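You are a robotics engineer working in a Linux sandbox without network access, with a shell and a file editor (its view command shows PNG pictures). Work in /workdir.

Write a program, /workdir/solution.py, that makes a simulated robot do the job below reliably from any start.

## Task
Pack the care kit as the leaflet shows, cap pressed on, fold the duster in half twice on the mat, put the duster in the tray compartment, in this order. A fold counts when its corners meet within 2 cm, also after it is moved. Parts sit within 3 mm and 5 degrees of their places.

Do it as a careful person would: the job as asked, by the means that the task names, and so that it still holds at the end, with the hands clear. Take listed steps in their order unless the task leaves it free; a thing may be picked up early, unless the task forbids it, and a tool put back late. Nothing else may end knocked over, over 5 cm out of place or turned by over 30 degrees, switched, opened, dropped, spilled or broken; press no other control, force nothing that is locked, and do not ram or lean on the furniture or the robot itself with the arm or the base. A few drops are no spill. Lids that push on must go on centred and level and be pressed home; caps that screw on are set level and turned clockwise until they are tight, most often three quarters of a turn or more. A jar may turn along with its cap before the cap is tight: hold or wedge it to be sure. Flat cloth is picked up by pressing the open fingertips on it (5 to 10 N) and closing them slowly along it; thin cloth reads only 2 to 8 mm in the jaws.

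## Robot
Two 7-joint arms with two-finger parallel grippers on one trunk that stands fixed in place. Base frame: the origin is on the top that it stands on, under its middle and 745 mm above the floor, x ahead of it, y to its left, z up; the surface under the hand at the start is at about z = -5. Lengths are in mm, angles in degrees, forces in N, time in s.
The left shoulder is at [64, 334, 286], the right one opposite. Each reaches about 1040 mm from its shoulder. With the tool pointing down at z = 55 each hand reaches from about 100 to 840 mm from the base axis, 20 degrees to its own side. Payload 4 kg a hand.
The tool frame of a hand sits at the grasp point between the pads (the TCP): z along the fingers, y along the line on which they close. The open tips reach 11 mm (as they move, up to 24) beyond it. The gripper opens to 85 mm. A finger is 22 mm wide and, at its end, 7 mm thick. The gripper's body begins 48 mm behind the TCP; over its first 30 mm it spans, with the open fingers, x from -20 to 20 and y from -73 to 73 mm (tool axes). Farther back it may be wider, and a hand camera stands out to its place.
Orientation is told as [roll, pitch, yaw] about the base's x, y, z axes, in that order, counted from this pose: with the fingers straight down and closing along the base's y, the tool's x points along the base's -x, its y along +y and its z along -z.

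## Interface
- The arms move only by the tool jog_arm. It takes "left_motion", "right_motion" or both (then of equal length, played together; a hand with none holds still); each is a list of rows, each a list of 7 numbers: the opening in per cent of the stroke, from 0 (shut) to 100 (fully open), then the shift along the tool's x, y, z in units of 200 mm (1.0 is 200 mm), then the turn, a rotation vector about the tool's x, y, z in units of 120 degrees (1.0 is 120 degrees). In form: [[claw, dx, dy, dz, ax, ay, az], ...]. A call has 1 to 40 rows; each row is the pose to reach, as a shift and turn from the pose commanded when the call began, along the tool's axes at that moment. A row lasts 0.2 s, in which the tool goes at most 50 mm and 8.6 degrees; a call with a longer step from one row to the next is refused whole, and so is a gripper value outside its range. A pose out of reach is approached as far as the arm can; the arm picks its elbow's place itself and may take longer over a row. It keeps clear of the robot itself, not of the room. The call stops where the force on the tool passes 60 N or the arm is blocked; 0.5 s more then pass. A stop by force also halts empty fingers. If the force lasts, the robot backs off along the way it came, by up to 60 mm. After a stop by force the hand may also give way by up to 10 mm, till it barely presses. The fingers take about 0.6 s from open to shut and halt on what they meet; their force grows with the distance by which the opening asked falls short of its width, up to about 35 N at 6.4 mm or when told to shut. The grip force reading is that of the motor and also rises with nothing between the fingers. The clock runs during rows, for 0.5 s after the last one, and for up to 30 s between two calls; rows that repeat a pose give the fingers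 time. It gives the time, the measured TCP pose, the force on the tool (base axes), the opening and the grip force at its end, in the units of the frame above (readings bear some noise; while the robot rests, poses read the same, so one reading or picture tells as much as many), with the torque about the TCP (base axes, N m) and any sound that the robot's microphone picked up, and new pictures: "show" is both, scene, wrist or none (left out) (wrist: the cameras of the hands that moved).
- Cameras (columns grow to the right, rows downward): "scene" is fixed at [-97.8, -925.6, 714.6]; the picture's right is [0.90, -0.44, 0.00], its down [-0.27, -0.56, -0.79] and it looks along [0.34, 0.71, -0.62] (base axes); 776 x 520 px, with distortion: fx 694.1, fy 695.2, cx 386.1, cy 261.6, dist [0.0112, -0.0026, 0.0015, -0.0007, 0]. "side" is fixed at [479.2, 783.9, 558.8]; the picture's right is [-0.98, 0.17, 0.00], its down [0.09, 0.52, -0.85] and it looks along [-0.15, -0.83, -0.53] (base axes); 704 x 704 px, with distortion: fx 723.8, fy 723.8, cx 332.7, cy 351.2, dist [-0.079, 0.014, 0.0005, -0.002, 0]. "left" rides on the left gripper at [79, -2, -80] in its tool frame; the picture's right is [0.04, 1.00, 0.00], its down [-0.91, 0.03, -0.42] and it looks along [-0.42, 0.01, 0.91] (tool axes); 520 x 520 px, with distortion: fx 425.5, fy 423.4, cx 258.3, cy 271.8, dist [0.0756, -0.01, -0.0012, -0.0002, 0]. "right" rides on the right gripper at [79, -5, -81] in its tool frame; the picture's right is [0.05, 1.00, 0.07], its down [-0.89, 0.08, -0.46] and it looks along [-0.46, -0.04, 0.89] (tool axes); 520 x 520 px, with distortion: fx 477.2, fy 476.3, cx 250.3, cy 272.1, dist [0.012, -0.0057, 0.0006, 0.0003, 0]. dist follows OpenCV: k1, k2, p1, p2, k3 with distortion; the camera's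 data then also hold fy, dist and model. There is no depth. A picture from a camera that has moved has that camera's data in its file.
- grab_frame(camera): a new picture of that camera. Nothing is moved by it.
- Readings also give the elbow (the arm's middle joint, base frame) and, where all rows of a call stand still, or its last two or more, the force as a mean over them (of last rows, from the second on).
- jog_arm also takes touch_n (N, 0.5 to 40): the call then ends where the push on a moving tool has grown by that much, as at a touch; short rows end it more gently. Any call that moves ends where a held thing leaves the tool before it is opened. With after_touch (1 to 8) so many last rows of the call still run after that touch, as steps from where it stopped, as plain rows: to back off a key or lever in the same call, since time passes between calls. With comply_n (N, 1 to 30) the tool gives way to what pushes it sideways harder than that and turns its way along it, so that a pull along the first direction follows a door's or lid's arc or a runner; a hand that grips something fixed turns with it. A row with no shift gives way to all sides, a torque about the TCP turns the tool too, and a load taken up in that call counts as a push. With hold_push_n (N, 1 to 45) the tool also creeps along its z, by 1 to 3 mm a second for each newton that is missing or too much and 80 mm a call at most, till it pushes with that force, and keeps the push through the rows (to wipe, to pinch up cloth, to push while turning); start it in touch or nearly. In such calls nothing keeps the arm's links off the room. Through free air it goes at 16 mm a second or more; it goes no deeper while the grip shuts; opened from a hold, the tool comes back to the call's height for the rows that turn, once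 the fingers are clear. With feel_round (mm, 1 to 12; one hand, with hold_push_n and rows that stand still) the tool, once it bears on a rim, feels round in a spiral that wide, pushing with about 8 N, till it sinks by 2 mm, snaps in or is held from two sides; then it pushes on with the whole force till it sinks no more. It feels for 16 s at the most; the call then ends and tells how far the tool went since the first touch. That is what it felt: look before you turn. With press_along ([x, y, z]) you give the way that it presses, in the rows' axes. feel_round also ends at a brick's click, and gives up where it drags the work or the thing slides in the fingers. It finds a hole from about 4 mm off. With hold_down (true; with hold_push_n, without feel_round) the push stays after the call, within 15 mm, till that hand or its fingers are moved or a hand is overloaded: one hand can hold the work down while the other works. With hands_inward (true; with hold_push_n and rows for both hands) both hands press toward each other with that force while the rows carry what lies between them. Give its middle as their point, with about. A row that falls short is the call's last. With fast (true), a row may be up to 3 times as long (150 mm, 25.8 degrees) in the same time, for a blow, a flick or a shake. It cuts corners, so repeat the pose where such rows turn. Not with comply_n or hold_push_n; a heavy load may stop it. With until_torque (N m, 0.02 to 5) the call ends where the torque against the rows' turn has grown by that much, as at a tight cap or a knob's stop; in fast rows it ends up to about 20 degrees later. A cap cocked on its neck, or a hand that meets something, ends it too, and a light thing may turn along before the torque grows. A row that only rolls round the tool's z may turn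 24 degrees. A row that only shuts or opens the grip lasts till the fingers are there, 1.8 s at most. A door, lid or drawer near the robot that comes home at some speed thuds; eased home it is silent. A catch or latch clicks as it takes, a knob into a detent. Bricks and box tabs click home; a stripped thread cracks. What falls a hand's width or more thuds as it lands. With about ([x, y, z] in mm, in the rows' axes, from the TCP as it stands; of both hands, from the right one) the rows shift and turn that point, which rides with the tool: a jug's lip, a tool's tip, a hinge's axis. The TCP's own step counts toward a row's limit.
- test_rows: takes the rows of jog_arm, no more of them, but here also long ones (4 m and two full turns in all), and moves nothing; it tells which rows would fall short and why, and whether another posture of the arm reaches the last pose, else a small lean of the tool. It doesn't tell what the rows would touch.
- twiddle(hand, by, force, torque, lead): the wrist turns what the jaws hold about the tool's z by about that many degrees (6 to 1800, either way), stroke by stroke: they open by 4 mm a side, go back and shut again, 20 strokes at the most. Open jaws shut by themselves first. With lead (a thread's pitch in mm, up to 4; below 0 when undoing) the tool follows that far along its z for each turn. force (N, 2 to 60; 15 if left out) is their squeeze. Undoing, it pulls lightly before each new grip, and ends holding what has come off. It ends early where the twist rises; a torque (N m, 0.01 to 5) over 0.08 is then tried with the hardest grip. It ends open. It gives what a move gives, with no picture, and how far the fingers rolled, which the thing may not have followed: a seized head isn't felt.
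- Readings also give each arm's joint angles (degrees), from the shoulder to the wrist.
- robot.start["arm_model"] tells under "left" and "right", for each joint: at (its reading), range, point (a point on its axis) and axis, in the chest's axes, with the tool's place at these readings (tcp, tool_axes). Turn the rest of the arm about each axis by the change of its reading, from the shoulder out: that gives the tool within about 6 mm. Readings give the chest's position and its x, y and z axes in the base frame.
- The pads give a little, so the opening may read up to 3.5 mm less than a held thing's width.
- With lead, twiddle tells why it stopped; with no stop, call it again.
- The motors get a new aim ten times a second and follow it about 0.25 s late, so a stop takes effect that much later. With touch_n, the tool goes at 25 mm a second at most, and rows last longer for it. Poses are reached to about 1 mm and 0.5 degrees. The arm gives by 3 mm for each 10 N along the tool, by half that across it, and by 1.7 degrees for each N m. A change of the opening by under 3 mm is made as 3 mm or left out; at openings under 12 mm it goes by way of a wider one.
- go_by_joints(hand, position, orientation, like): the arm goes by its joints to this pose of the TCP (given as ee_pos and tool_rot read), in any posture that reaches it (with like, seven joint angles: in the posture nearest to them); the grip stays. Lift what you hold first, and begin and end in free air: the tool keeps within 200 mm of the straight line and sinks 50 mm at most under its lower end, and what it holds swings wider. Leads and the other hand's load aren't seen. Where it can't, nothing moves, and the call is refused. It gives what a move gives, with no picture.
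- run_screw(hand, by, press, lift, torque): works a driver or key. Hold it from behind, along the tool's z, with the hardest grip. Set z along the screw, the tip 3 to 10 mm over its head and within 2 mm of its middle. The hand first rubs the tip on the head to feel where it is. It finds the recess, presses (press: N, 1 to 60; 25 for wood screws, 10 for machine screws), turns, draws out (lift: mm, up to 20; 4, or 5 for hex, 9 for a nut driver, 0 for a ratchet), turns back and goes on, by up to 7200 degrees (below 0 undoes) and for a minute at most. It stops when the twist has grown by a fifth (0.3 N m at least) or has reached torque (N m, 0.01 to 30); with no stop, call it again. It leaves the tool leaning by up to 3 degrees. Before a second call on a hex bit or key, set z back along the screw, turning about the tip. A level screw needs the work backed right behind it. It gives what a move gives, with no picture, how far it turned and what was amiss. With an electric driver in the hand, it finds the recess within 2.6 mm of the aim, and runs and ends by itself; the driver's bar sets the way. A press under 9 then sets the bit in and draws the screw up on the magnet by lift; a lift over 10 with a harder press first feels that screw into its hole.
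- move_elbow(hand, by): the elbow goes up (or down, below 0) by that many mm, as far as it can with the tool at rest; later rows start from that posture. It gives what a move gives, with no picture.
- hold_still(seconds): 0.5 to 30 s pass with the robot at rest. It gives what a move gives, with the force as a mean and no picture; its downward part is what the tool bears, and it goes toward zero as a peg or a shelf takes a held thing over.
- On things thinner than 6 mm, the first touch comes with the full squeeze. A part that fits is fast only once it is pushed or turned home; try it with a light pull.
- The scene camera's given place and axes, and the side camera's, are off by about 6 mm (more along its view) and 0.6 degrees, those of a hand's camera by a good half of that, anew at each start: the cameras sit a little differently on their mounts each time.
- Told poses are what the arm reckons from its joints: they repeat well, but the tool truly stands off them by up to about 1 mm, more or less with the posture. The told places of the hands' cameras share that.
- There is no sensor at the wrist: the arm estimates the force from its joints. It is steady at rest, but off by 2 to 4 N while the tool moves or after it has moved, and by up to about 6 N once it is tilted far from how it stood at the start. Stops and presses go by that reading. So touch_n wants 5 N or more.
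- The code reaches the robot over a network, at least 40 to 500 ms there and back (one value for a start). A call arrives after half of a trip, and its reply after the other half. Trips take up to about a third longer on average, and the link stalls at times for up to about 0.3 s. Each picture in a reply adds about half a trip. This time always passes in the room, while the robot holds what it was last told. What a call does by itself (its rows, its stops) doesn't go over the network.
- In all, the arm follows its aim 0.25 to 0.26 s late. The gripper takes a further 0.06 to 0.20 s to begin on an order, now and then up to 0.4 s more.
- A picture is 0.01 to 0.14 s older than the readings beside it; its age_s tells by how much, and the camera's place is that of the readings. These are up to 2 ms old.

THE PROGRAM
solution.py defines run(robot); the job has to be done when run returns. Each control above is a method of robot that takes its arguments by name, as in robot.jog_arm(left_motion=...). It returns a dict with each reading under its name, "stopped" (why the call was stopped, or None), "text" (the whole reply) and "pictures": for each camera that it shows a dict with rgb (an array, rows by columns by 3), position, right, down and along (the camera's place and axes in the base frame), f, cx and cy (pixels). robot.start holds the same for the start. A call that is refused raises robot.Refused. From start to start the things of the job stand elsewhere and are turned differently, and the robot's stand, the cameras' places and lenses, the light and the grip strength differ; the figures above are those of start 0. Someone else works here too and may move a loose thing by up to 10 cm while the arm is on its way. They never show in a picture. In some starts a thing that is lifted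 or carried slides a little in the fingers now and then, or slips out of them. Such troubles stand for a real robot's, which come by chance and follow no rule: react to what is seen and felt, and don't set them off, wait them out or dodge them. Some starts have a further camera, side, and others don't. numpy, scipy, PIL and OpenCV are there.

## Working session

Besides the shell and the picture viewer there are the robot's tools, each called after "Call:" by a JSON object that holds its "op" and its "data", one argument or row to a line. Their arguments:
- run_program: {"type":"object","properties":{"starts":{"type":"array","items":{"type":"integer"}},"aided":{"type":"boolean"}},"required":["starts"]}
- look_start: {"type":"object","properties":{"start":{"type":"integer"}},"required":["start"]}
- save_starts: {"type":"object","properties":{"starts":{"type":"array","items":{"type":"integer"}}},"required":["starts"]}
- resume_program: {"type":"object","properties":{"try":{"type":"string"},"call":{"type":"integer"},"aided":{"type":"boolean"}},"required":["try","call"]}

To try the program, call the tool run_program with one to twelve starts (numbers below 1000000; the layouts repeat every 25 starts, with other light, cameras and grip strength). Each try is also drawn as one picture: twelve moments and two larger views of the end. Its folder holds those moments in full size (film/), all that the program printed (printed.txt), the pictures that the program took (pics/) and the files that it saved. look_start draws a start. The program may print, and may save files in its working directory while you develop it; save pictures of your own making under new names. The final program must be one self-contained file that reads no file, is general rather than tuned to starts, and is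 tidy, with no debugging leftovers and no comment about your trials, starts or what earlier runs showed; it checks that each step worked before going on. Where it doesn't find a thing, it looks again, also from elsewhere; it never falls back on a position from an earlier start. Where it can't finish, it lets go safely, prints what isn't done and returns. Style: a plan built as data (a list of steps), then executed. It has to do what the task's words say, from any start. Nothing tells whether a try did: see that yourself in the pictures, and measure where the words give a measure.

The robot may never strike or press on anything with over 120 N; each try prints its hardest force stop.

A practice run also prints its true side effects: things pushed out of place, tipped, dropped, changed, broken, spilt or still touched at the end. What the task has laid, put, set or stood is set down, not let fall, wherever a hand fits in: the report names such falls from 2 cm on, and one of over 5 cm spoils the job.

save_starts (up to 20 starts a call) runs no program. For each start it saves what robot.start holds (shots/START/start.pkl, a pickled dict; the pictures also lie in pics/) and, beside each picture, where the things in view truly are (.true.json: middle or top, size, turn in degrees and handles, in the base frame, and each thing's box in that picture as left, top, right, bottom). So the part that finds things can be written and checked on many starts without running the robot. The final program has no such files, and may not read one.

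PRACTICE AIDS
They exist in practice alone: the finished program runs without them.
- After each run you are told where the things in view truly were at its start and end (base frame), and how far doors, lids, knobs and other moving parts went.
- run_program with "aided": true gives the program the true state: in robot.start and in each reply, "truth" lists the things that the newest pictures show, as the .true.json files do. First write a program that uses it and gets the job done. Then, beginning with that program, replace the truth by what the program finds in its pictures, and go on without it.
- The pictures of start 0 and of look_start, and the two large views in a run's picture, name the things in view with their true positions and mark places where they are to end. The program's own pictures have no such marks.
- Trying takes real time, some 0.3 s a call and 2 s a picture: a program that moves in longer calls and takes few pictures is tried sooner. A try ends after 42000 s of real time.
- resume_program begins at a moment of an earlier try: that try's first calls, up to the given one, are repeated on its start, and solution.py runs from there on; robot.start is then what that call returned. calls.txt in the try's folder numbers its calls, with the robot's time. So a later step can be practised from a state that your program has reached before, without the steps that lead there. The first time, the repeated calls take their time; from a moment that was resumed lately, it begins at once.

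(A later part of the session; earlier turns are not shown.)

Call:
{"op": "run_program", "data": {
  "starts": [600,601,602,603,604,605,606,607,608,609,610,611]
}}

```text
start 600: the program ran to its end; ended at 935 s after 522 calls; force stops 0; side effects: none; picture: runs/129_start600/film.png
truly, at the start (base frame, mm): small wax tin middle [188.0, -312.0, 9.0], turned 12.0 degrees; cork block middle [263.0, -353.0, 12.0], turned -151.0 degrees; oil bottle middle [489.0, -401.0, 37.0], turned 14.0 degrees; wax brush middle [296.0, -426.0, 44.0], turned -85.0 degrees; beech wax stick middle [396.0, -418.0, 29.0], turned -85.0 degrees; walnut wax stick middle [446.0, -413.0, 29.0], turned -85.0 degrees; white wax stick middle [346.0, -422.0, 29.0], turned -85.0 degrees; bottle cap middle [341.0, -558.0, 4.0], turned 50.0 degrees; duster middle [384.0, 146.0, 0.0], its own corners [[222.0, 251.0, -1.0], [274.0, -15.0, -1.0], [547.0, 39.0, -1.0], [495.0, 305.0, -1.0]], 99% lying open; mat top [373.0, 133.0, -2.0], turned -85.0 degrees; tray compartment top [469.0, -162.0, 1.0], turned -82.0 degrees; leaflet middle [680.0, -34.0, 128.0], turned -85.0 degrees; wooden tray middle [400.0, -171.0, 10.0], turned -82.0 degrees
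truly, at the end (base frame, mm): small wax tin middle [326.0, -122.0, 25.0], turned 40.0 degrees; cork block middle [345.0, -182.0, 24.0], turned -82.0 degrees; oil bottle middle [351.0, -245.0, 43.0], turned 82.0 degrees; wax brush middle [262.0, -122.0, 46.0], turned -7.0 degrees; beech wax stick middle [268.0, -167.0, 31.0], turned -22.0 degrees; walnut wax stick middle [275.0, -213.0, 31.0], turned -52.0 degrees; white wax stick middle [281.0, -258.0, 31.0], turned -52.0 degrees; bottle cap middle [351.0, -245.0, 82.0], turned 113.0 degrees; duster middle [467.0, -154.0, 4.0], its own corners [[397.0, -95.0, 3.0], [395.0, -93.0, 4.0], [394.0, -94.0, 5.0], [396.0, -101.0, 2.0]], 27% lying open; mat top [373.0, 133.0, -2.0], turned -85.0 degrees; tray compartment top [469.0, -162.0, 1.0], turned -82.0 degrees

start 601: the program ran to its end; ended at 1231 s after 525 calls; force stops 0; side effects: none; picture: runs/129_start601/film.png
truly, at the start (base frame, mm): small wax tin middle [361.0, -411.0, 13.0], turned 154.0 degrees; cork block middle [204.0, -286.0, 16.0], turned -180.0 degrees; oil bottle middle [379.0, -287.0, 41.0], turned -136.0 degrees; wax brush middle [241.0, -361.0, 48.0], turned -92.0 degrees; beech wax stick middle [391.0, -367.0, 33.0], turned -92.0 degrees; walnut wax stick middle [341.0, -365.0, 33.0], turned -92.0 degrees; white wax stick middle [291.0, -363.0, 33.0], turned -92.0 degrees; bottle cap middle [134.0, -371.0, 8.0], turned -102.0 degrees; duster middle [373.0, 199.0, 3.0], its own corners [[229.0, 327.0, 3.0], [240.0, 57.0, 3.0], [518.0, 69.0, 3.0], [506.0, 340.0, 3.0]], 99% lying open; mat top [386.0, 184.0, 2.0], turned -92.0 degrees; tray compartment top [447.0, -146.0, 5.0], turned -93.0 degrees; leaflet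 middle [667.0, -22.0, 132.0], turned -92.0 degrees; wooden tray middle [377.0, -143.0, 14.0], turned -93.0 degrees
truly, at the end (base frame, mm): small wax tin middle [315.0, -79.0, 29.0], turned -70.0 degrees; cork block middle [322.0, -142.0, 28.0], turned -93.0 degrees; oil bottle middle [314.0, -205.0, 47.0], turned -99.0 degrees; wax brush middle [251.0, -67.0, 50.0], turned -23.0 degrees; beech wax stick middle [249.0, -112.0, 35.0], turned -43.0 degrees; walnut wax stick middle [246.0, -158.0, 35.0], turned -43.0 degrees; white wax stick middle [244.0, -204.0, 35.0], turned -43.0 degrees; bottle cap middle [314.0, -205.0, 86.0], turned -15.0 degrees; duster middle [449.0, -141.0, 8.0], its own corners [[391.0, -69.0, 6.0], [392.0, -65.0, 7.0], [392.0, -66.0, 8.0], [390.0, -76.0, 6.0]], 26% lying open; mat top [386.0, 184.0, 2.0], turned -92.0 degrees; tray compartment top [447.0, -146.0, 5.0], turned -93.0 degrees

start 602: the program ran to its end; ended at 943 s after 519 calls; force stops 0; side effects: none; picture: runs/129_start602/film.png
truly, at the start (base frame, mm): small wax tin middle [345.0, -414.0, 9.0], turned 54.0 degrees; cork block middle [473.0, -327.0, 12.0], turned -104.0 degrees; oil bottle middle [171.0, -362.0, 37.0], turned 139.0 degrees; wax brush middle [299.0, -345.0, 44.0], turned -90.0 degrees; beech wax stick middle [349.0, -345.0, 29.0], turned -90.0 degrees; walnut wax stick middle [249.0, -345.0, 29.0], turned -90.0 degrees; white wax stick middle [399.0, -345.0, 29.0], turned -90.0 degrees; bottle cap middle [255.0, -433.0, 4.0], turned -122.0 degrees; duster middle [385.0, 226.0, 0.0], its own corners [[237.0, 350.0, -1.0], [257.0, 80.0, -1.0], [534.0, 101.0, -1.0], [513.0, 371.0, -1.0]], 99% lying open; mat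 top [374.0, 205.0, -2.0], turned -90.0 degrees; tray compartment top [446.0, -110.0, 1.0], turned -92.0 degrees; leaflet middle [660.0, 20.0, 128.0], turned -91.0 degrees; wooden tray middle [376.0, -107.0, 10.0], turned -92.0 degrees
truly, at the end (base frame, mm): small wax tin middle [312.0, -44.0, 25.0], turned 148.0 degrees; cork block middle [320.0, -107.0, 24.0], turned -93.0 degrees; oil bottle middle [314.0, -170.0, 43.0], turned -152.0 degrees; wax brush middle [249.0, -33.0, 46.0], turned -33.0 degrees; beech wax stick middle [247.0, -78.0, 31.0], turned -32.0 degrees; walnut wax stick middle [245.0, -125.0, 31.0], turned -32.0 degrees; white wax stick middle [243.0, -170.0, 31.0], turned -52.0 degrees; bottle cap middle [314.0, -170.0, 82.0], turned -65.0 degrees; duster middle [447.0, -101.0, 4.0], its own corners [[385.0, -34.0, 3.0], [385.0, -30.0, 4.0], [389.0, -28.0, 4.0], [385.0, -37.0, 2.0]], 26% lying open; mat top [374.0, 205.0, -2.0], turned -90.0 degrees; tray compartment top [446.0, -110.0, 1.0], turned -92.0 degrees

start 603: the program ran to its end; ended at 1259 s after 556 calls; force stops 0; side effects: none; picture: runs/129_start603/film.png
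truly, at the start (base frame, mm): small wax tin middle [231.0, -447.0, 11.0], turned 121.0 degrees; cork block middle [536.0, -396.0, 14.0], turned 16.0 degrees; oil bottle middle [305.0, -275.0, 39.0], turned -171.0 degrees; wax brush middle [423.0, -360.0, 46.0], turned -83.0 degrees; beech wax stick middle [274.0, -377.0, 31.0], turned -83.0 degrees; walnut wax stick middle [373.0, -366.0, 31.0], turned -83.0 degrees; white wax stick middle [323.0, -371.0, 31.0], turned -83.0 degrees; bottle cap middle [156.0, -240.0, 6.0], turned 165.0 degrees; duster middle [333.0, 204.0, 1.0], its own corners [[160.0, 289.0, 1.0], [243.0, 32.0, 1.0], [507.0, 117.0, 1.0], [424.0, 375.0, 1.0]], 99% lying open; mat top [334.0, 184.0, 0.0], turned -83.0 degrees; tray compartment top [448.0, -114.0, 3.0], turned -80.0 degrees; leaflet middle [649.0, 14.0, 130.0], turned -83.0 degrees; wooden tray middle [379.0, -126.0, 12.0], turned -80.0 degrees
truly, at the end (base frame, mm): small wax tin middle [304.0, -77.0, 27.0], turned -141.0 degrees; cork block middle [324.0, -138.0, 26.0], turned 99.0 degrees; oil bottle middle [330.0, -201.0, 45.0], turned -121.0 degrees; wax brush middle [239.0, -80.0, 48.0], turned 33.0 degrees; beech wax stick middle [247.0, -124.0, 33.0], turned -20.0 degrees; walnut wax stick middle [255.0, -170.0, 33.0], turned -30.0 degrees; white wax stick middle [262.0, -215.0, 33.0], turned -49.0 degrees; bottle cap middle [330.0, -201.0, 84.0], turned 155.0 degrees; duster middle [445.0, -106.0, 6.0], its own corners [[371.0, -52.0, 4.0], [371.0, -48.0, 5.0], [372.0, -47.0, 6.0], [371.0, -57.0, 4.0]], 27% lying open; mat top [334.0, 184.0, 0.0], turned -83.0 degrees; tray compartment top [448.0, -114.0, 3.0], turned -80.0 degrees
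pack the wax brush: the right arm was stopped: stopped in row 20 (right hand): the held thing left the tool; the commanded pose is now the measured one

start 604: the program ran to its end; ended at 1027 s after 568 calls; force stops 0; side effects: none; picture: runs/129_start604/film.png
truly, at the start (base frame, mm): small wax tin middle [421.0, -529.0, 5.0], turned 125.0 degrees; cork block middle [170.0, -346.0, 8.0], turned 2.0 degrees; oil bottle middle [520.0, -362.0, 33.0], turned 131.0 degrees; wax brush middle [351.0, -398.0, 40.0], turned -86.0 degrees; beech wax stick middle [401.0, -395.0, 25.0], turned -86.0 degrees; walnut wax stick middle [301.0, -402.0, 25.0], turned -86.0 degrees; white wax stick middle [251.0, -405.0, 25.0], turned -86.0 degrees; bottle cap middle [361.0, -294.0, -1.0], turned -158.0 degrees; duster middle [326.0, 177.0, -5.0], its own corners [[166.0, 286.0, -6.0], [212.0, 20.0, -6.0], [486.0, 67.0, -6.0], [439.0, 334.0, -6.0]], 99% lying open; mat top [338.0, 152.0, -6.0], turned -86.0 degrees; tray compartment top [425.0, -162.0, -3.0], turned -86.0 degrees; wooden tray middle [355.0, -167.0, 6.0], turned -86.0 degrees; leaflet middle [636.0, -44.0, 123.0], turned -88.0 degrees
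truly, at the end (base frame, mm): small wax tin middle [284.0, -113.0, 21.0], turned -163.0 degrees; cork block middle [299.0, -174.0, 20.0], turned 94.0 degrees; oil bottle middle [300.0, -237.0, 39.0], turned -174.0 degrees; wax brush middle [221.0, -108.0, 42.0], turned -17.0 degrees; beech wax stick middle [224.0, -153.0, 27.0], turned -35.0 degrees; walnut wax stick middle [227.0, -199.0, 27.0], turned -26.0 degrees; white wax stick middle [230.0, -245.0, 27.0], turned -36.0 degrees; bottle cap middle [300.0, -237.0, 77.0], turned -79.0 degrees; duster middle [425.0, -155.0, 0.0], its own corners [[359.0, -88.0, -2.0], [360.0, -87.0, -1.0], [361.0, -88.0, 0.0], [359.0, -99.0, -3.0]], 27% lying open; mat top [338.0, 152.0, -6.0], turned -86.0 degrees; tray compartment top [425.0, -162.0, -3.0], turned -86.0 degrees
pack the bottle cap: the fingers did not shut on the bottle cap

start 605: the program ran to its end; ended at 882 s after 468 calls; force stops 0; side effects: none; picture: runs/129_start605/film.png
truly, at the start (base frame, mm): small wax tin middle [502.0, -208.0, 12.0], turned 178.0 degrees; cork block middle [349.0, -372.0, 15.0], turned -129.0 degrees; oil bottle middle [574.0, -225.0, 40.0], turned 164.0 degrees; wax brush middle [331.0, -317.0, 47.0], turned -84.0 degrees; beech wax stick middle [381.0, -312.0, 32.0], turned -84.0 degrees; walnut wax stick middle [282.0, -322.0, 32.0], turned -84.0 degrees; white wax stick middle [431.0, -306.0, 32.0], turned -84.0 degrees; bottle cap middle [258.0, -371.0, 6.0], turned 93.0 degrees; duster middle [331.0, 259.0, 2.0], its own corners [[161.0, 352.0, 1.0], [233.0, 91.0, 1.0], [501.0, 165.0, 1.0], [429.0, 427.0, 1.0]], 99% lying open; mat top [346.0, 238.0, 1.0], turned -84.0 degrees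; tray compartment top [446.0, -64.0, 4.0], turned -81.0 degrees; leaflet middle [660.0, 66.0, 131.0], turned -84.0 degrees; wooden tray middle [377.0, -75.0, 13.0], turned -81.0 degrees
truly, at the end (base frame, mm): small wax tin middle [302.0, -26.0, 28.0], turned -84.0 degrees; cork block middle [322.0, -87.0, 27.0], turned 99.0 degrees; oil bottle middle [328.0, -150.0, 46.0], turned -147.0 degrees; wax brush middle [238.0, -27.0, 49.0], turned -31.0 degrees; beech wax stick middle [244.0, -73.0, 34.0], turned -31.0 degrees; walnut wax stick middle [253.0, -118.0, 34.0], turned -41.0 degrees; white wax stick middle [260.0, -164.0, 34.0], turned -50.0 degrees; bottle cap middle [328.0, -150.0, 85.0], turned 168.0 degrees; duster middle [317.0, 310.0, 11.0], its own corners [[305.0, 380.0, 1.0], [246.0, 197.0, 1.0], [438.0, 256.0, 1.0], [285.0, 374.0, 3.0]], 38% lying open; mat top [346.0, 238.0, 1.0], turned -84.0 degrees; tray compartment top [446.0, -64.0, 4.0], turned -81.0 degrees
fold the duster in half: the fingers do not hold the duster
fold the duster in half: the open duster was not found
fold the duster in half: the open duster was not found
Not done: fold the duster in half; check the first fold; fold the duster in half again; square up and check the second fold; put the duster in the compartment; check the duster in the compartment; take the hands clear

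start 606: the program ran to its end; ended at 1125 s after 528 calls; force stops 0; side effects: none; picture: runs/129_start606/film.png
truly, at the start (base frame, mm): small wax tin middle [122.0, -623.0, 7.0], turned -41.0 degrees; cork block middle [447.0, -633.0, 10.0], turned -60.0 degrees; oil bottle middle [256.0, -679.0, 35.0], turned -60.0 degrees; wax brush middle [382.0, -582.0, 42.0], turned -92.0 degrees; beech wax stick middle [232.0, -578.0, 27.0], turned -92.0 degrees; walnut wax stick middle [332.0, -581.0, 27.0], turned -92.0 degrees; white wax stick middle [282.0, -579.0, 27.0], turned -92.0 degrees; bottle cap middle [562.0, -585.0, 2.0], turned 167.0 degrees; duster middle [356.0, -42.0, -2.0], its own corners [[204.0, 78.0, -3.0], [231.0, -191.0, -3.0], [507.0, -164.0, -3.0], [481.0, 106.0, -3.0]], 99% lying open; mat top [375.0, -32.0, -4.0], turned -92.0 degrees; tray compartment top [432.0, -382.0, -1.0], turned -93.0 degrees; leaflet middle [662.0, -246.0, 126.0], turned -92.0 degrees
truly, at the end (base frame, mm): small wax tin middle [300.0, -314.0, 23.0], turned 44.0 degrees; cork block middle [306.0, -378.0, 22.0], turned -93.0 degrees; oil bottle middle [299.0, -440.0, 41.0], turned -57.0 degrees; wax brush middle [236.0, -302.0, 44.0], turned -53.0 degrees; beech wax stick middle [234.0, -348.0, 29.0], turned -34.0 degrees; walnut wax stick middle [231.0, -393.0, 29.0], turned -93.0 degrees; white wax stick middle [229.0, -440.0, 29.0], turned -93.0 degrees; bottle cap middle [299.0, -440.0, 80.0], turned 173.0 degrees; duster middle [433.0, -377.0, 2.0], its own corners [[373.0, -305.0, 1.0], [372.0, -305.0, 2.0], [372.0, -306.0, 3.0], [374.0, -314.0, 0.0]], 26% lying open; mat top [375.0, -32.0, -4.0], turned -92.0 degrees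; tray compartment top [432.0, -382.0, -1.0], turned -93.0 degrees
pack the beech wax stick: the right arm was stopped: stopped in row 26 (right hand): the held thing left the tool; the commanded pose is now the measured one

start 607: the program ran to its end; ended at 1112 s after 535 calls; force stops 0; side effects: none; picture: runs/129_start607/film.png
truly, at the start (base frame, mm): small wax tin middle [237.0, -485.0, 5.0], turned 178.0 degrees; cork block middle [140.0, -407.0, 8.0], turned 171.0 degrees; oil bottle middle [282.0, -328.0, 33.0], turned 82.0 degrees; wax brush middle [314.0, -399.0, 40.0], turned -84.0 degrees; beech wax stick middle [264.0, -404.0, 25.0], turned -84.0 degrees; walnut wax stick middle [414.0, -389.0, 25.0], turned -84.0 degrees; white wax stick middle [364.0, -394.0, 25.0], turned -84.0 degrees; bottle cap middle [396.0, -294.0, 0.0], turned 71.0 degrees; duster middle [328.0, 136.0, -5.0], its own corners [[173.0, 252.0, -5.0], [208.0, -17.0, -5.0], [483.0, 19.0, -5.0], [449.0, 288.0, -5.0]], 100% lying open; mat top [332.0, 156.0, -6.0], turned -84.0 degrees; tray compartment top [429.0, -149.0, -3.0], turned -85.0 degrees; wooden tray middle [359.0, -155.0, 6.0], turned -85.0 degrees; leaflet middle [645.0, -18.0, 124.0], turned -84.0 degrees
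truly, at the end (base frame, mm): small wax tin middle [288.0, -101.0, 21.0], turned -101.0 degrees; cork block middle [304.0, -163.0, 20.0], turned -85.0 degrees; oil bottle middle [305.0, -226.0, 39.0], turned 157.0 degrees; wax brush middle [225.0, -97.0, 42.0], turned -16.0 degrees; beech wax stick middle [228.0, -143.0, 27.0], turned -25.0 degrees; walnut wax stick middle [232.0, -189.0, 27.0], turned -25.0 degrees; white wax stick middle [235.0, -234.0, 27.0], turned -45.0 degrees; bottle cap middle [305.0, -226.0, 78.0], turned 37.0 degrees; duster middle [430.0, -144.0, 0.0], its own corners [[363.0, -81.0, -2.0], [362.0, -77.0, -1.0], [362.0, -79.0, 0.0], [362.0, -87.0, -2.0]], 27% lying open; mat top [332.0, 156.0, -6.0], turned -84.0 degrees; tray compartment top [429.0, -150.0, -3.0], turned -85.0 degrees

start 608: the program ran to its end; ended at 1472 s after 663 calls; force stops 0; side effects: none; picture: runs/129_start608/film.png
truly, at the start (base frame, mm): small wax tin middle [415.0, -442.0, 8.0], turned 125.0 degrees; cork block middle [124.0, -414.0, 11.0], turned -153.0 degrees; oil bottle middle [373.0, -249.0, 36.0], turned -129.0 degrees; wax brush middle [315.0, -349.0, 43.0], turned -86.0 degrees; beech wax stick middle [365.0, -346.0, 28.0], turned -86.0 degrees; walnut wax stick middle [265.0, -352.0, 28.0], turned -86.0 degrees; white wax stick middle [414.0, -342.0, 28.0], turned -86.0 degrees; bottle cap middle [658.0, -276.0, 3.0], turned -31.0 degrees; duster middle [357.0, 227.0, -2.0], its own corners [[186.0, 318.0, -2.0], [261.0, 58.0, -2.0], [528.0, 135.0, -2.0], [453.0, 395.0, -2.0]], 99% lying open; mat top [352.0, 205.0, -3.0], turned -86.0 degrees; tray compartment top [445.0, -99.0, 0.0], turned -85.0 degrees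; wooden tray middle [375.0, -105.0, 9.0], turned -85.0 degrees; leaflet middle [659.0, 20.0, 127.0], turned -86.0 degrees
truly, at the end (base frame, mm): small wax tin middle [304.0, -51.0, 24.0], turned 159.0 degrees; cork block middle [319.0, -113.0, 23.0], turned -85.0 degrees; oil bottle middle [321.0, -175.0, 42.0], turned -83.0 degrees; wax brush middle [240.0, -47.0, 45.0], turned -24.0 degrees; beech wax stick middle [244.0, -92.0, 30.0], turned -24.0 degrees; walnut wax stick middle [248.0, -138.0, 30.0], turned -34.0 degrees; white wax stick middle [252.0, -184.0, 30.0], turned -47.0 degrees; bottle cap middle [321.0, -175.0, 81.0], turned -8.0 degrees; duster middle [442.0, -90.0, 3.0], its own corners [[373.0, -31.0, 1.0], [371.0, -28.0, 2.0], [372.0, -28.0, 3.0], [373.0, -36.0, 1.0]], 26% lying open; mat top [352.0, 205.0, -3.0], turned -86.0 degrees; tray compartment top [445.0, -98.0, 0.0], turned -85.0 degrees
pack the wax tin: the right arm was stopped: stopped in row 6 (right hand): the held thing left the tool; the commanded pose is now the measured one
pack the white wax stick: the right arm was stopped: stopped in row 9 (right hand): the held thing left the tool; the commanded pose is now the measured one

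start 609: the program ran to its end; ended at 942 s after 497 calls; force stops 0; side effects: none; picture: runs/129_start609/film.png
truly, at the start (base frame, mm): small wax tin middle [484.0, -245.0, 5.0], turned 139.0 degrees; cork block middle [506.0, -357.0, 8.0], turned 81.0 degrees; oil bottle middle [183.0, -347.0, 33.0], turned -44.0 degrees; wax brush middle [437.0, -322.0, 40.0], turned -83.0 degrees; beech wax stick middle [337.0, -334.0, 25.0], turned -83.0 degrees; walnut wax stick middle [288.0, -340.0, 25.0], turned -83.0 degrees; white wax stick middle [387.0, -328.0, 25.0], turned -83.0 degrees; bottle cap middle [122.0, -196.0, 0.0], turned -53.0 degrees; duster middle [348.0, 238.0, -5.0], its own corners [[173.0, 320.0, -5.0], [261.0, 65.0, -5.0], [524.0, 155.0, -5.0], [435.0, 411.0, -5.0]], 99% lying open; mat top [347.0, 221.0, -6.0], turned -83.0 degrees; tray compartment top [458.0, -97.0, -3.0], turned -78.0 degrees; leaflet middle [663.0, 52.0, 124.0], turned -83.0 degrees; wooden tray middle [389.0, -112.0, 6.0], turned -78.0 degrees
truly, at the end (base frame, mm): small wax tin middle [312.0, -67.0, 21.0], turned 110.0 degrees; cork block middle [335.0, -126.0, 20.0], turned -78.0 degrees; oil bottle middle [345.0, -189.0, 39.0], turned 29.0 degrees; wax brush middle [248.0, -71.0, 42.0], turned -28.0 degrees; beech wax stick middle [258.0, -116.0, 27.0], turned -27.0 degrees; walnut wax stick middle [268.0, -162.0, 27.0], turned -28.0 degrees; white wax stick middle [277.0, -206.0, 27.0], turned -48.0 degrees; bottle cap middle [345.0, -189.0, 78.0], turned -98.0 degrees; duster middle [457.0, -91.0, 0.0], its own corners [[381.0, -36.0, -2.0], [383.0, -34.0, -1.0], [383.0, -35.0, 0.0], [382.0, -45.0, -2.0]], 26% lying open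; mat top [347.0, 221.0, -6.0], turned -83.0 degrees; tray compartment top [458.0, -97.0, -3.0], turned -78.0 degrees

start 610: the program ran to its end; ended at 1244 s after 572 calls; force stops 0; side effects: none; picture: runs/129_start610/film.png
truly, at the start (base frame, mm): small wax tin middle [209.0, -405.0, 10.0], turned 169.0 degrees; cork block middle [277.0, -437.0, 13.0], turned -106.0 degrees; oil bottle middle [94.0, -238.0, 38.0], turned -163.0 degrees; wax brush middle [226.0, -324.0, 45.0], turned -92.0 degrees; beech wax stick middle [276.0, -326.0, 30.0], turned -92.0 degrees; walnut wax stick middle [375.0, -329.0, 30.0], turned -92.0 degrees; white wax stick middle [325.0, -327.0, 30.0], turned -92.0 degrees; bottle cap middle [571.0, -228.0, 5.0], turned 144.0 degrees; duster middle [355.0, 252.0, 1.0], its own corners [[203.0, 372.0, 0.0], [230.0, 103.0, 0.0], [506.0, 130.0, 0.0], [479.0, 400.0, 0.0]], 98% lying open; mat top [369.0, 222.0, -1.0], turned -92.0 degrees; tray compartment top [423.0, -126.0, 2.0], turned -95.0 degrees; wooden tray middle [353.0, -120.0, 11.0], turned -95.0 degrees; leaflet middle [655.0, 26.0, 129.0], turned -92.0 degrees
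truly, at the end (base frame, mm): small wax tin middle [292.0, -55.0, 26.0], turned -118.0 degrees; cork block middle [297.0, -117.0, 25.0], turned -95.0 degrees; oil bottle middle [287.0, -180.0, 44.0], turned 173.0 degrees; wax brush middle [229.0, -40.0, 47.0], turned -35.0 degrees; beech wax stick middle [225.0, -86.0, 32.0], turned -35.0 degrees; walnut wax stick middle [221.0, -131.0, 32.0], turned -35.0 degrees; white wax stick middle [218.0, -177.0, 32.0], turned -55.0 degrees; bottle cap middle [287.0, -180.0, 83.0], turned -111.0 degrees; duster middle [420.0, -120.0, 5.0], its own corners [[362.0, -47.0, 3.0], [361.0, -46.0, 4.0], [361.0, -47.0, 6.0], [360.0, -55.0, 3.0]], 26% lying open; mat top [369.0, 222.0, -1.0], turned -92.0 degrees; tray compartment top [423.0, -125.0, 2.0], turned -95.0 degrees
pack the cork block: the right arm was stopped: stopped in row 9 (right hand): the held thing left the tool; the commanded pose is now the measured one

start 611: the program ran to its end; ended at 970 s after 498 calls; force stops 0; side effects: none; picture: runs/129_start611/film.png
truly, at the start (base frame, mm): small wax tin middle [157.0, -412.0, 13.0], turned -25.0 degrees; cork block middle [260.0, -516.0, 16.0], turned -180.0 degrees; oil bottle middle [401.0, -535.0, 41.0], turned -59.0 degrees; wax brush middle [425.0, -431.0, 48.0], turned -86.0 degrees; beech wax stick middle [375.0, -435.0, 33.0], turned -86.0 degrees; walnut wax stick middle [276.0, -442.0, 33.0], turned -86.0 degrees; white wax stick middle [325.0, -439.0, 33.0], turned -86.0 degrees; bottle cap middle [596.0, -407.0, 7.0], turned 150.0 degrees; duster middle [351.0, 134.0, 3.0], its own corners [[195.0, 248.0, 2.0], [233.0, -20.0, 2.0], [508.0, 19.0, 2.0], [470.0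, 287.0, 2.0]], 99% lying open; mat top [358.0, 116.0, 2.0], turned -86.0 degrees; tray compartment top [445.0, -186.0, 5.0], turned -86.0 degrees; leaflet middle [666.0, -66.0, 131.0], turned -86.0 degrees; wooden tray middle [375.0, -191.0, 14.0], turned -86.0 degrees
truly, at the end (base frame, mm): small wax tin middle [305.0, -135.0, 29.0], turned 45.0 degrees; cork block middle [319.0, -197.0, 28.0], turned -86.0 degrees; oil bottle middle [320.0, -260.0, 47.0], turned 25.0 degrees; wax brush middle [241.0, -130.0, 50.0], turned -15.0 degrees; beech wax stick middle [244.0, -176.0, 35.0], turned -25.0 degrees; walnut wax stick middle [247.0, -222.0, 35.0], turned -16.0 degrees; white wax stick middle [250.0, -269.0, 35.0], turned -45.0 degrees; bottle cap middle [320.0, -260.0, 85.0], turned 180.0 degrees; duster middle [444.0, -180.0, 8.0], its own corners [[377.0, -114.0, 6.0], [379.0, -113.0, 7.0], [378.0, -114.0, 8.0], [377.0, -123.0, 5.0]], 26% lying open; mat top [358.0, 116.0, 2.0], turned -86.0 degrees; tray compartment top [445.0, -186.0, 5.0], turned -86.0 degrees
```

```bash
cd /workdir && ls && wc -l src/*.py && cat runs/129_start605/printed.txt && tail -40 runs/129_start605/calls.txt
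```

```text
ct.py
cz.py
dd.py
dev
dry.py
ds.py
ed.py
ex.sh
ex8.sh
ex9.sh
fake.py
fx.py
held.pkl
hs.py
lay.py
lg.sh
lint.py
ls.py
mc.py
mcR1.pkl
mf.sh
mk.sh
mkids.py
mont.py
mx.sh
old
pics
pl.py
pm.py
pv.py
pz.py
rep.sh
rows.py
rs.sh
rs2.sh
rs3.sh
runs
seq.py
sh.py
shots
show.py
sn.py
solution.py
src
start0
t.py
t12.py
t13.py
t14.py
t15.py
t16.py
t17.py
t17.txt
t18.py
t19.py
t20.py
t21.py
t22.py
t23.py
t24.pkl
t24.py
t25.py
t26.py
t27.py
t28.py
t29.py
t30.py
t31.py
t32.py
t33.py
t34.py
t35.py
t36.py
t37.py
t38.py
t40.py
t41.py
t42.py
t43.py
t44.py
t45.py
t46.py
t47.py
t48.py
t49.py
t50.py
t51.py
t52.py
t53.py
t54.py
t55.py
t56.py
t57.py
t58.py
t59.py
t60.py
t61.py
t62.py
t63.py
t64.py
t65.py
t66.py
t67.py
t68.py
t69.py
t70.py
t71.py
t72.py
t73.py
t74.py
tr.py
truth_all.txt
tu.py
v
  146 src/a_base.py
  282 src/b_arm.py
  308 src/c_see.py
  143 src/d_things.py
  288 src/e_bench.py
  431 src/f_pack.py
  140 src/g_cloth.py
  207 src/h_fold.py
   63 src/z_plan.py
 2008 total
fold the duster in half: the fingers do not hold the duster
fold the duster in half: the open duster was not found
fold the duster in half: the open duster was not found
Not done: fold the duster in half; check the first fold; fold the duster in half again; square up and check the second fold; put the duster in the compartment; check the duster in the compartment; take the hands clear
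429 788.9 s jog_arm
430 791.8 s jog_arm
431 794.1 s jog_arm
432 797.6 s jog_arm
433 799.9 s jog_arm
434 808.5 s jog_arm
435 812.2 s jog_arm
436 819.5 s jog_arm
437 821.1 s jog_arm
438 823.2 s jog_arm
439 828.4 s go_by_joints
440 830.3 s jog_arm
441 835.9 s go_by_joints
442 836.8 s jog_arm
443 837.0 s grab_frame
444 841.5 s go_by_joints
445 842.4 s jog_arm
446 842.6 s grab_frame
447 848.3 s go_by_joints
448 849.2 s jog_arm
449 849.4 s grab_frame
450 853.6 s go_by_joints
451 854.5 s jog_arm
452 854.6 s grab_frame
453 856.1 s jog_arm
454 857.0 s go_by_joints
455 858.3 s jog_arm
456 861.7 s go_by_joints
457 862.6 s jog_arm
458 862.8 s grab_frame
459 867.3 s go_by_joints
460 868.2 s jog_arm
461 868.4 s grab_frame
462 874.0 s go_by_joints
463 874.9 s jog_arm
464 875.1 s grab_frame
465 879.3 s go_by_joints
466 880.2 s jog_arm
467 880.4 s grab_frame
468 881.8 s jog_arm
```

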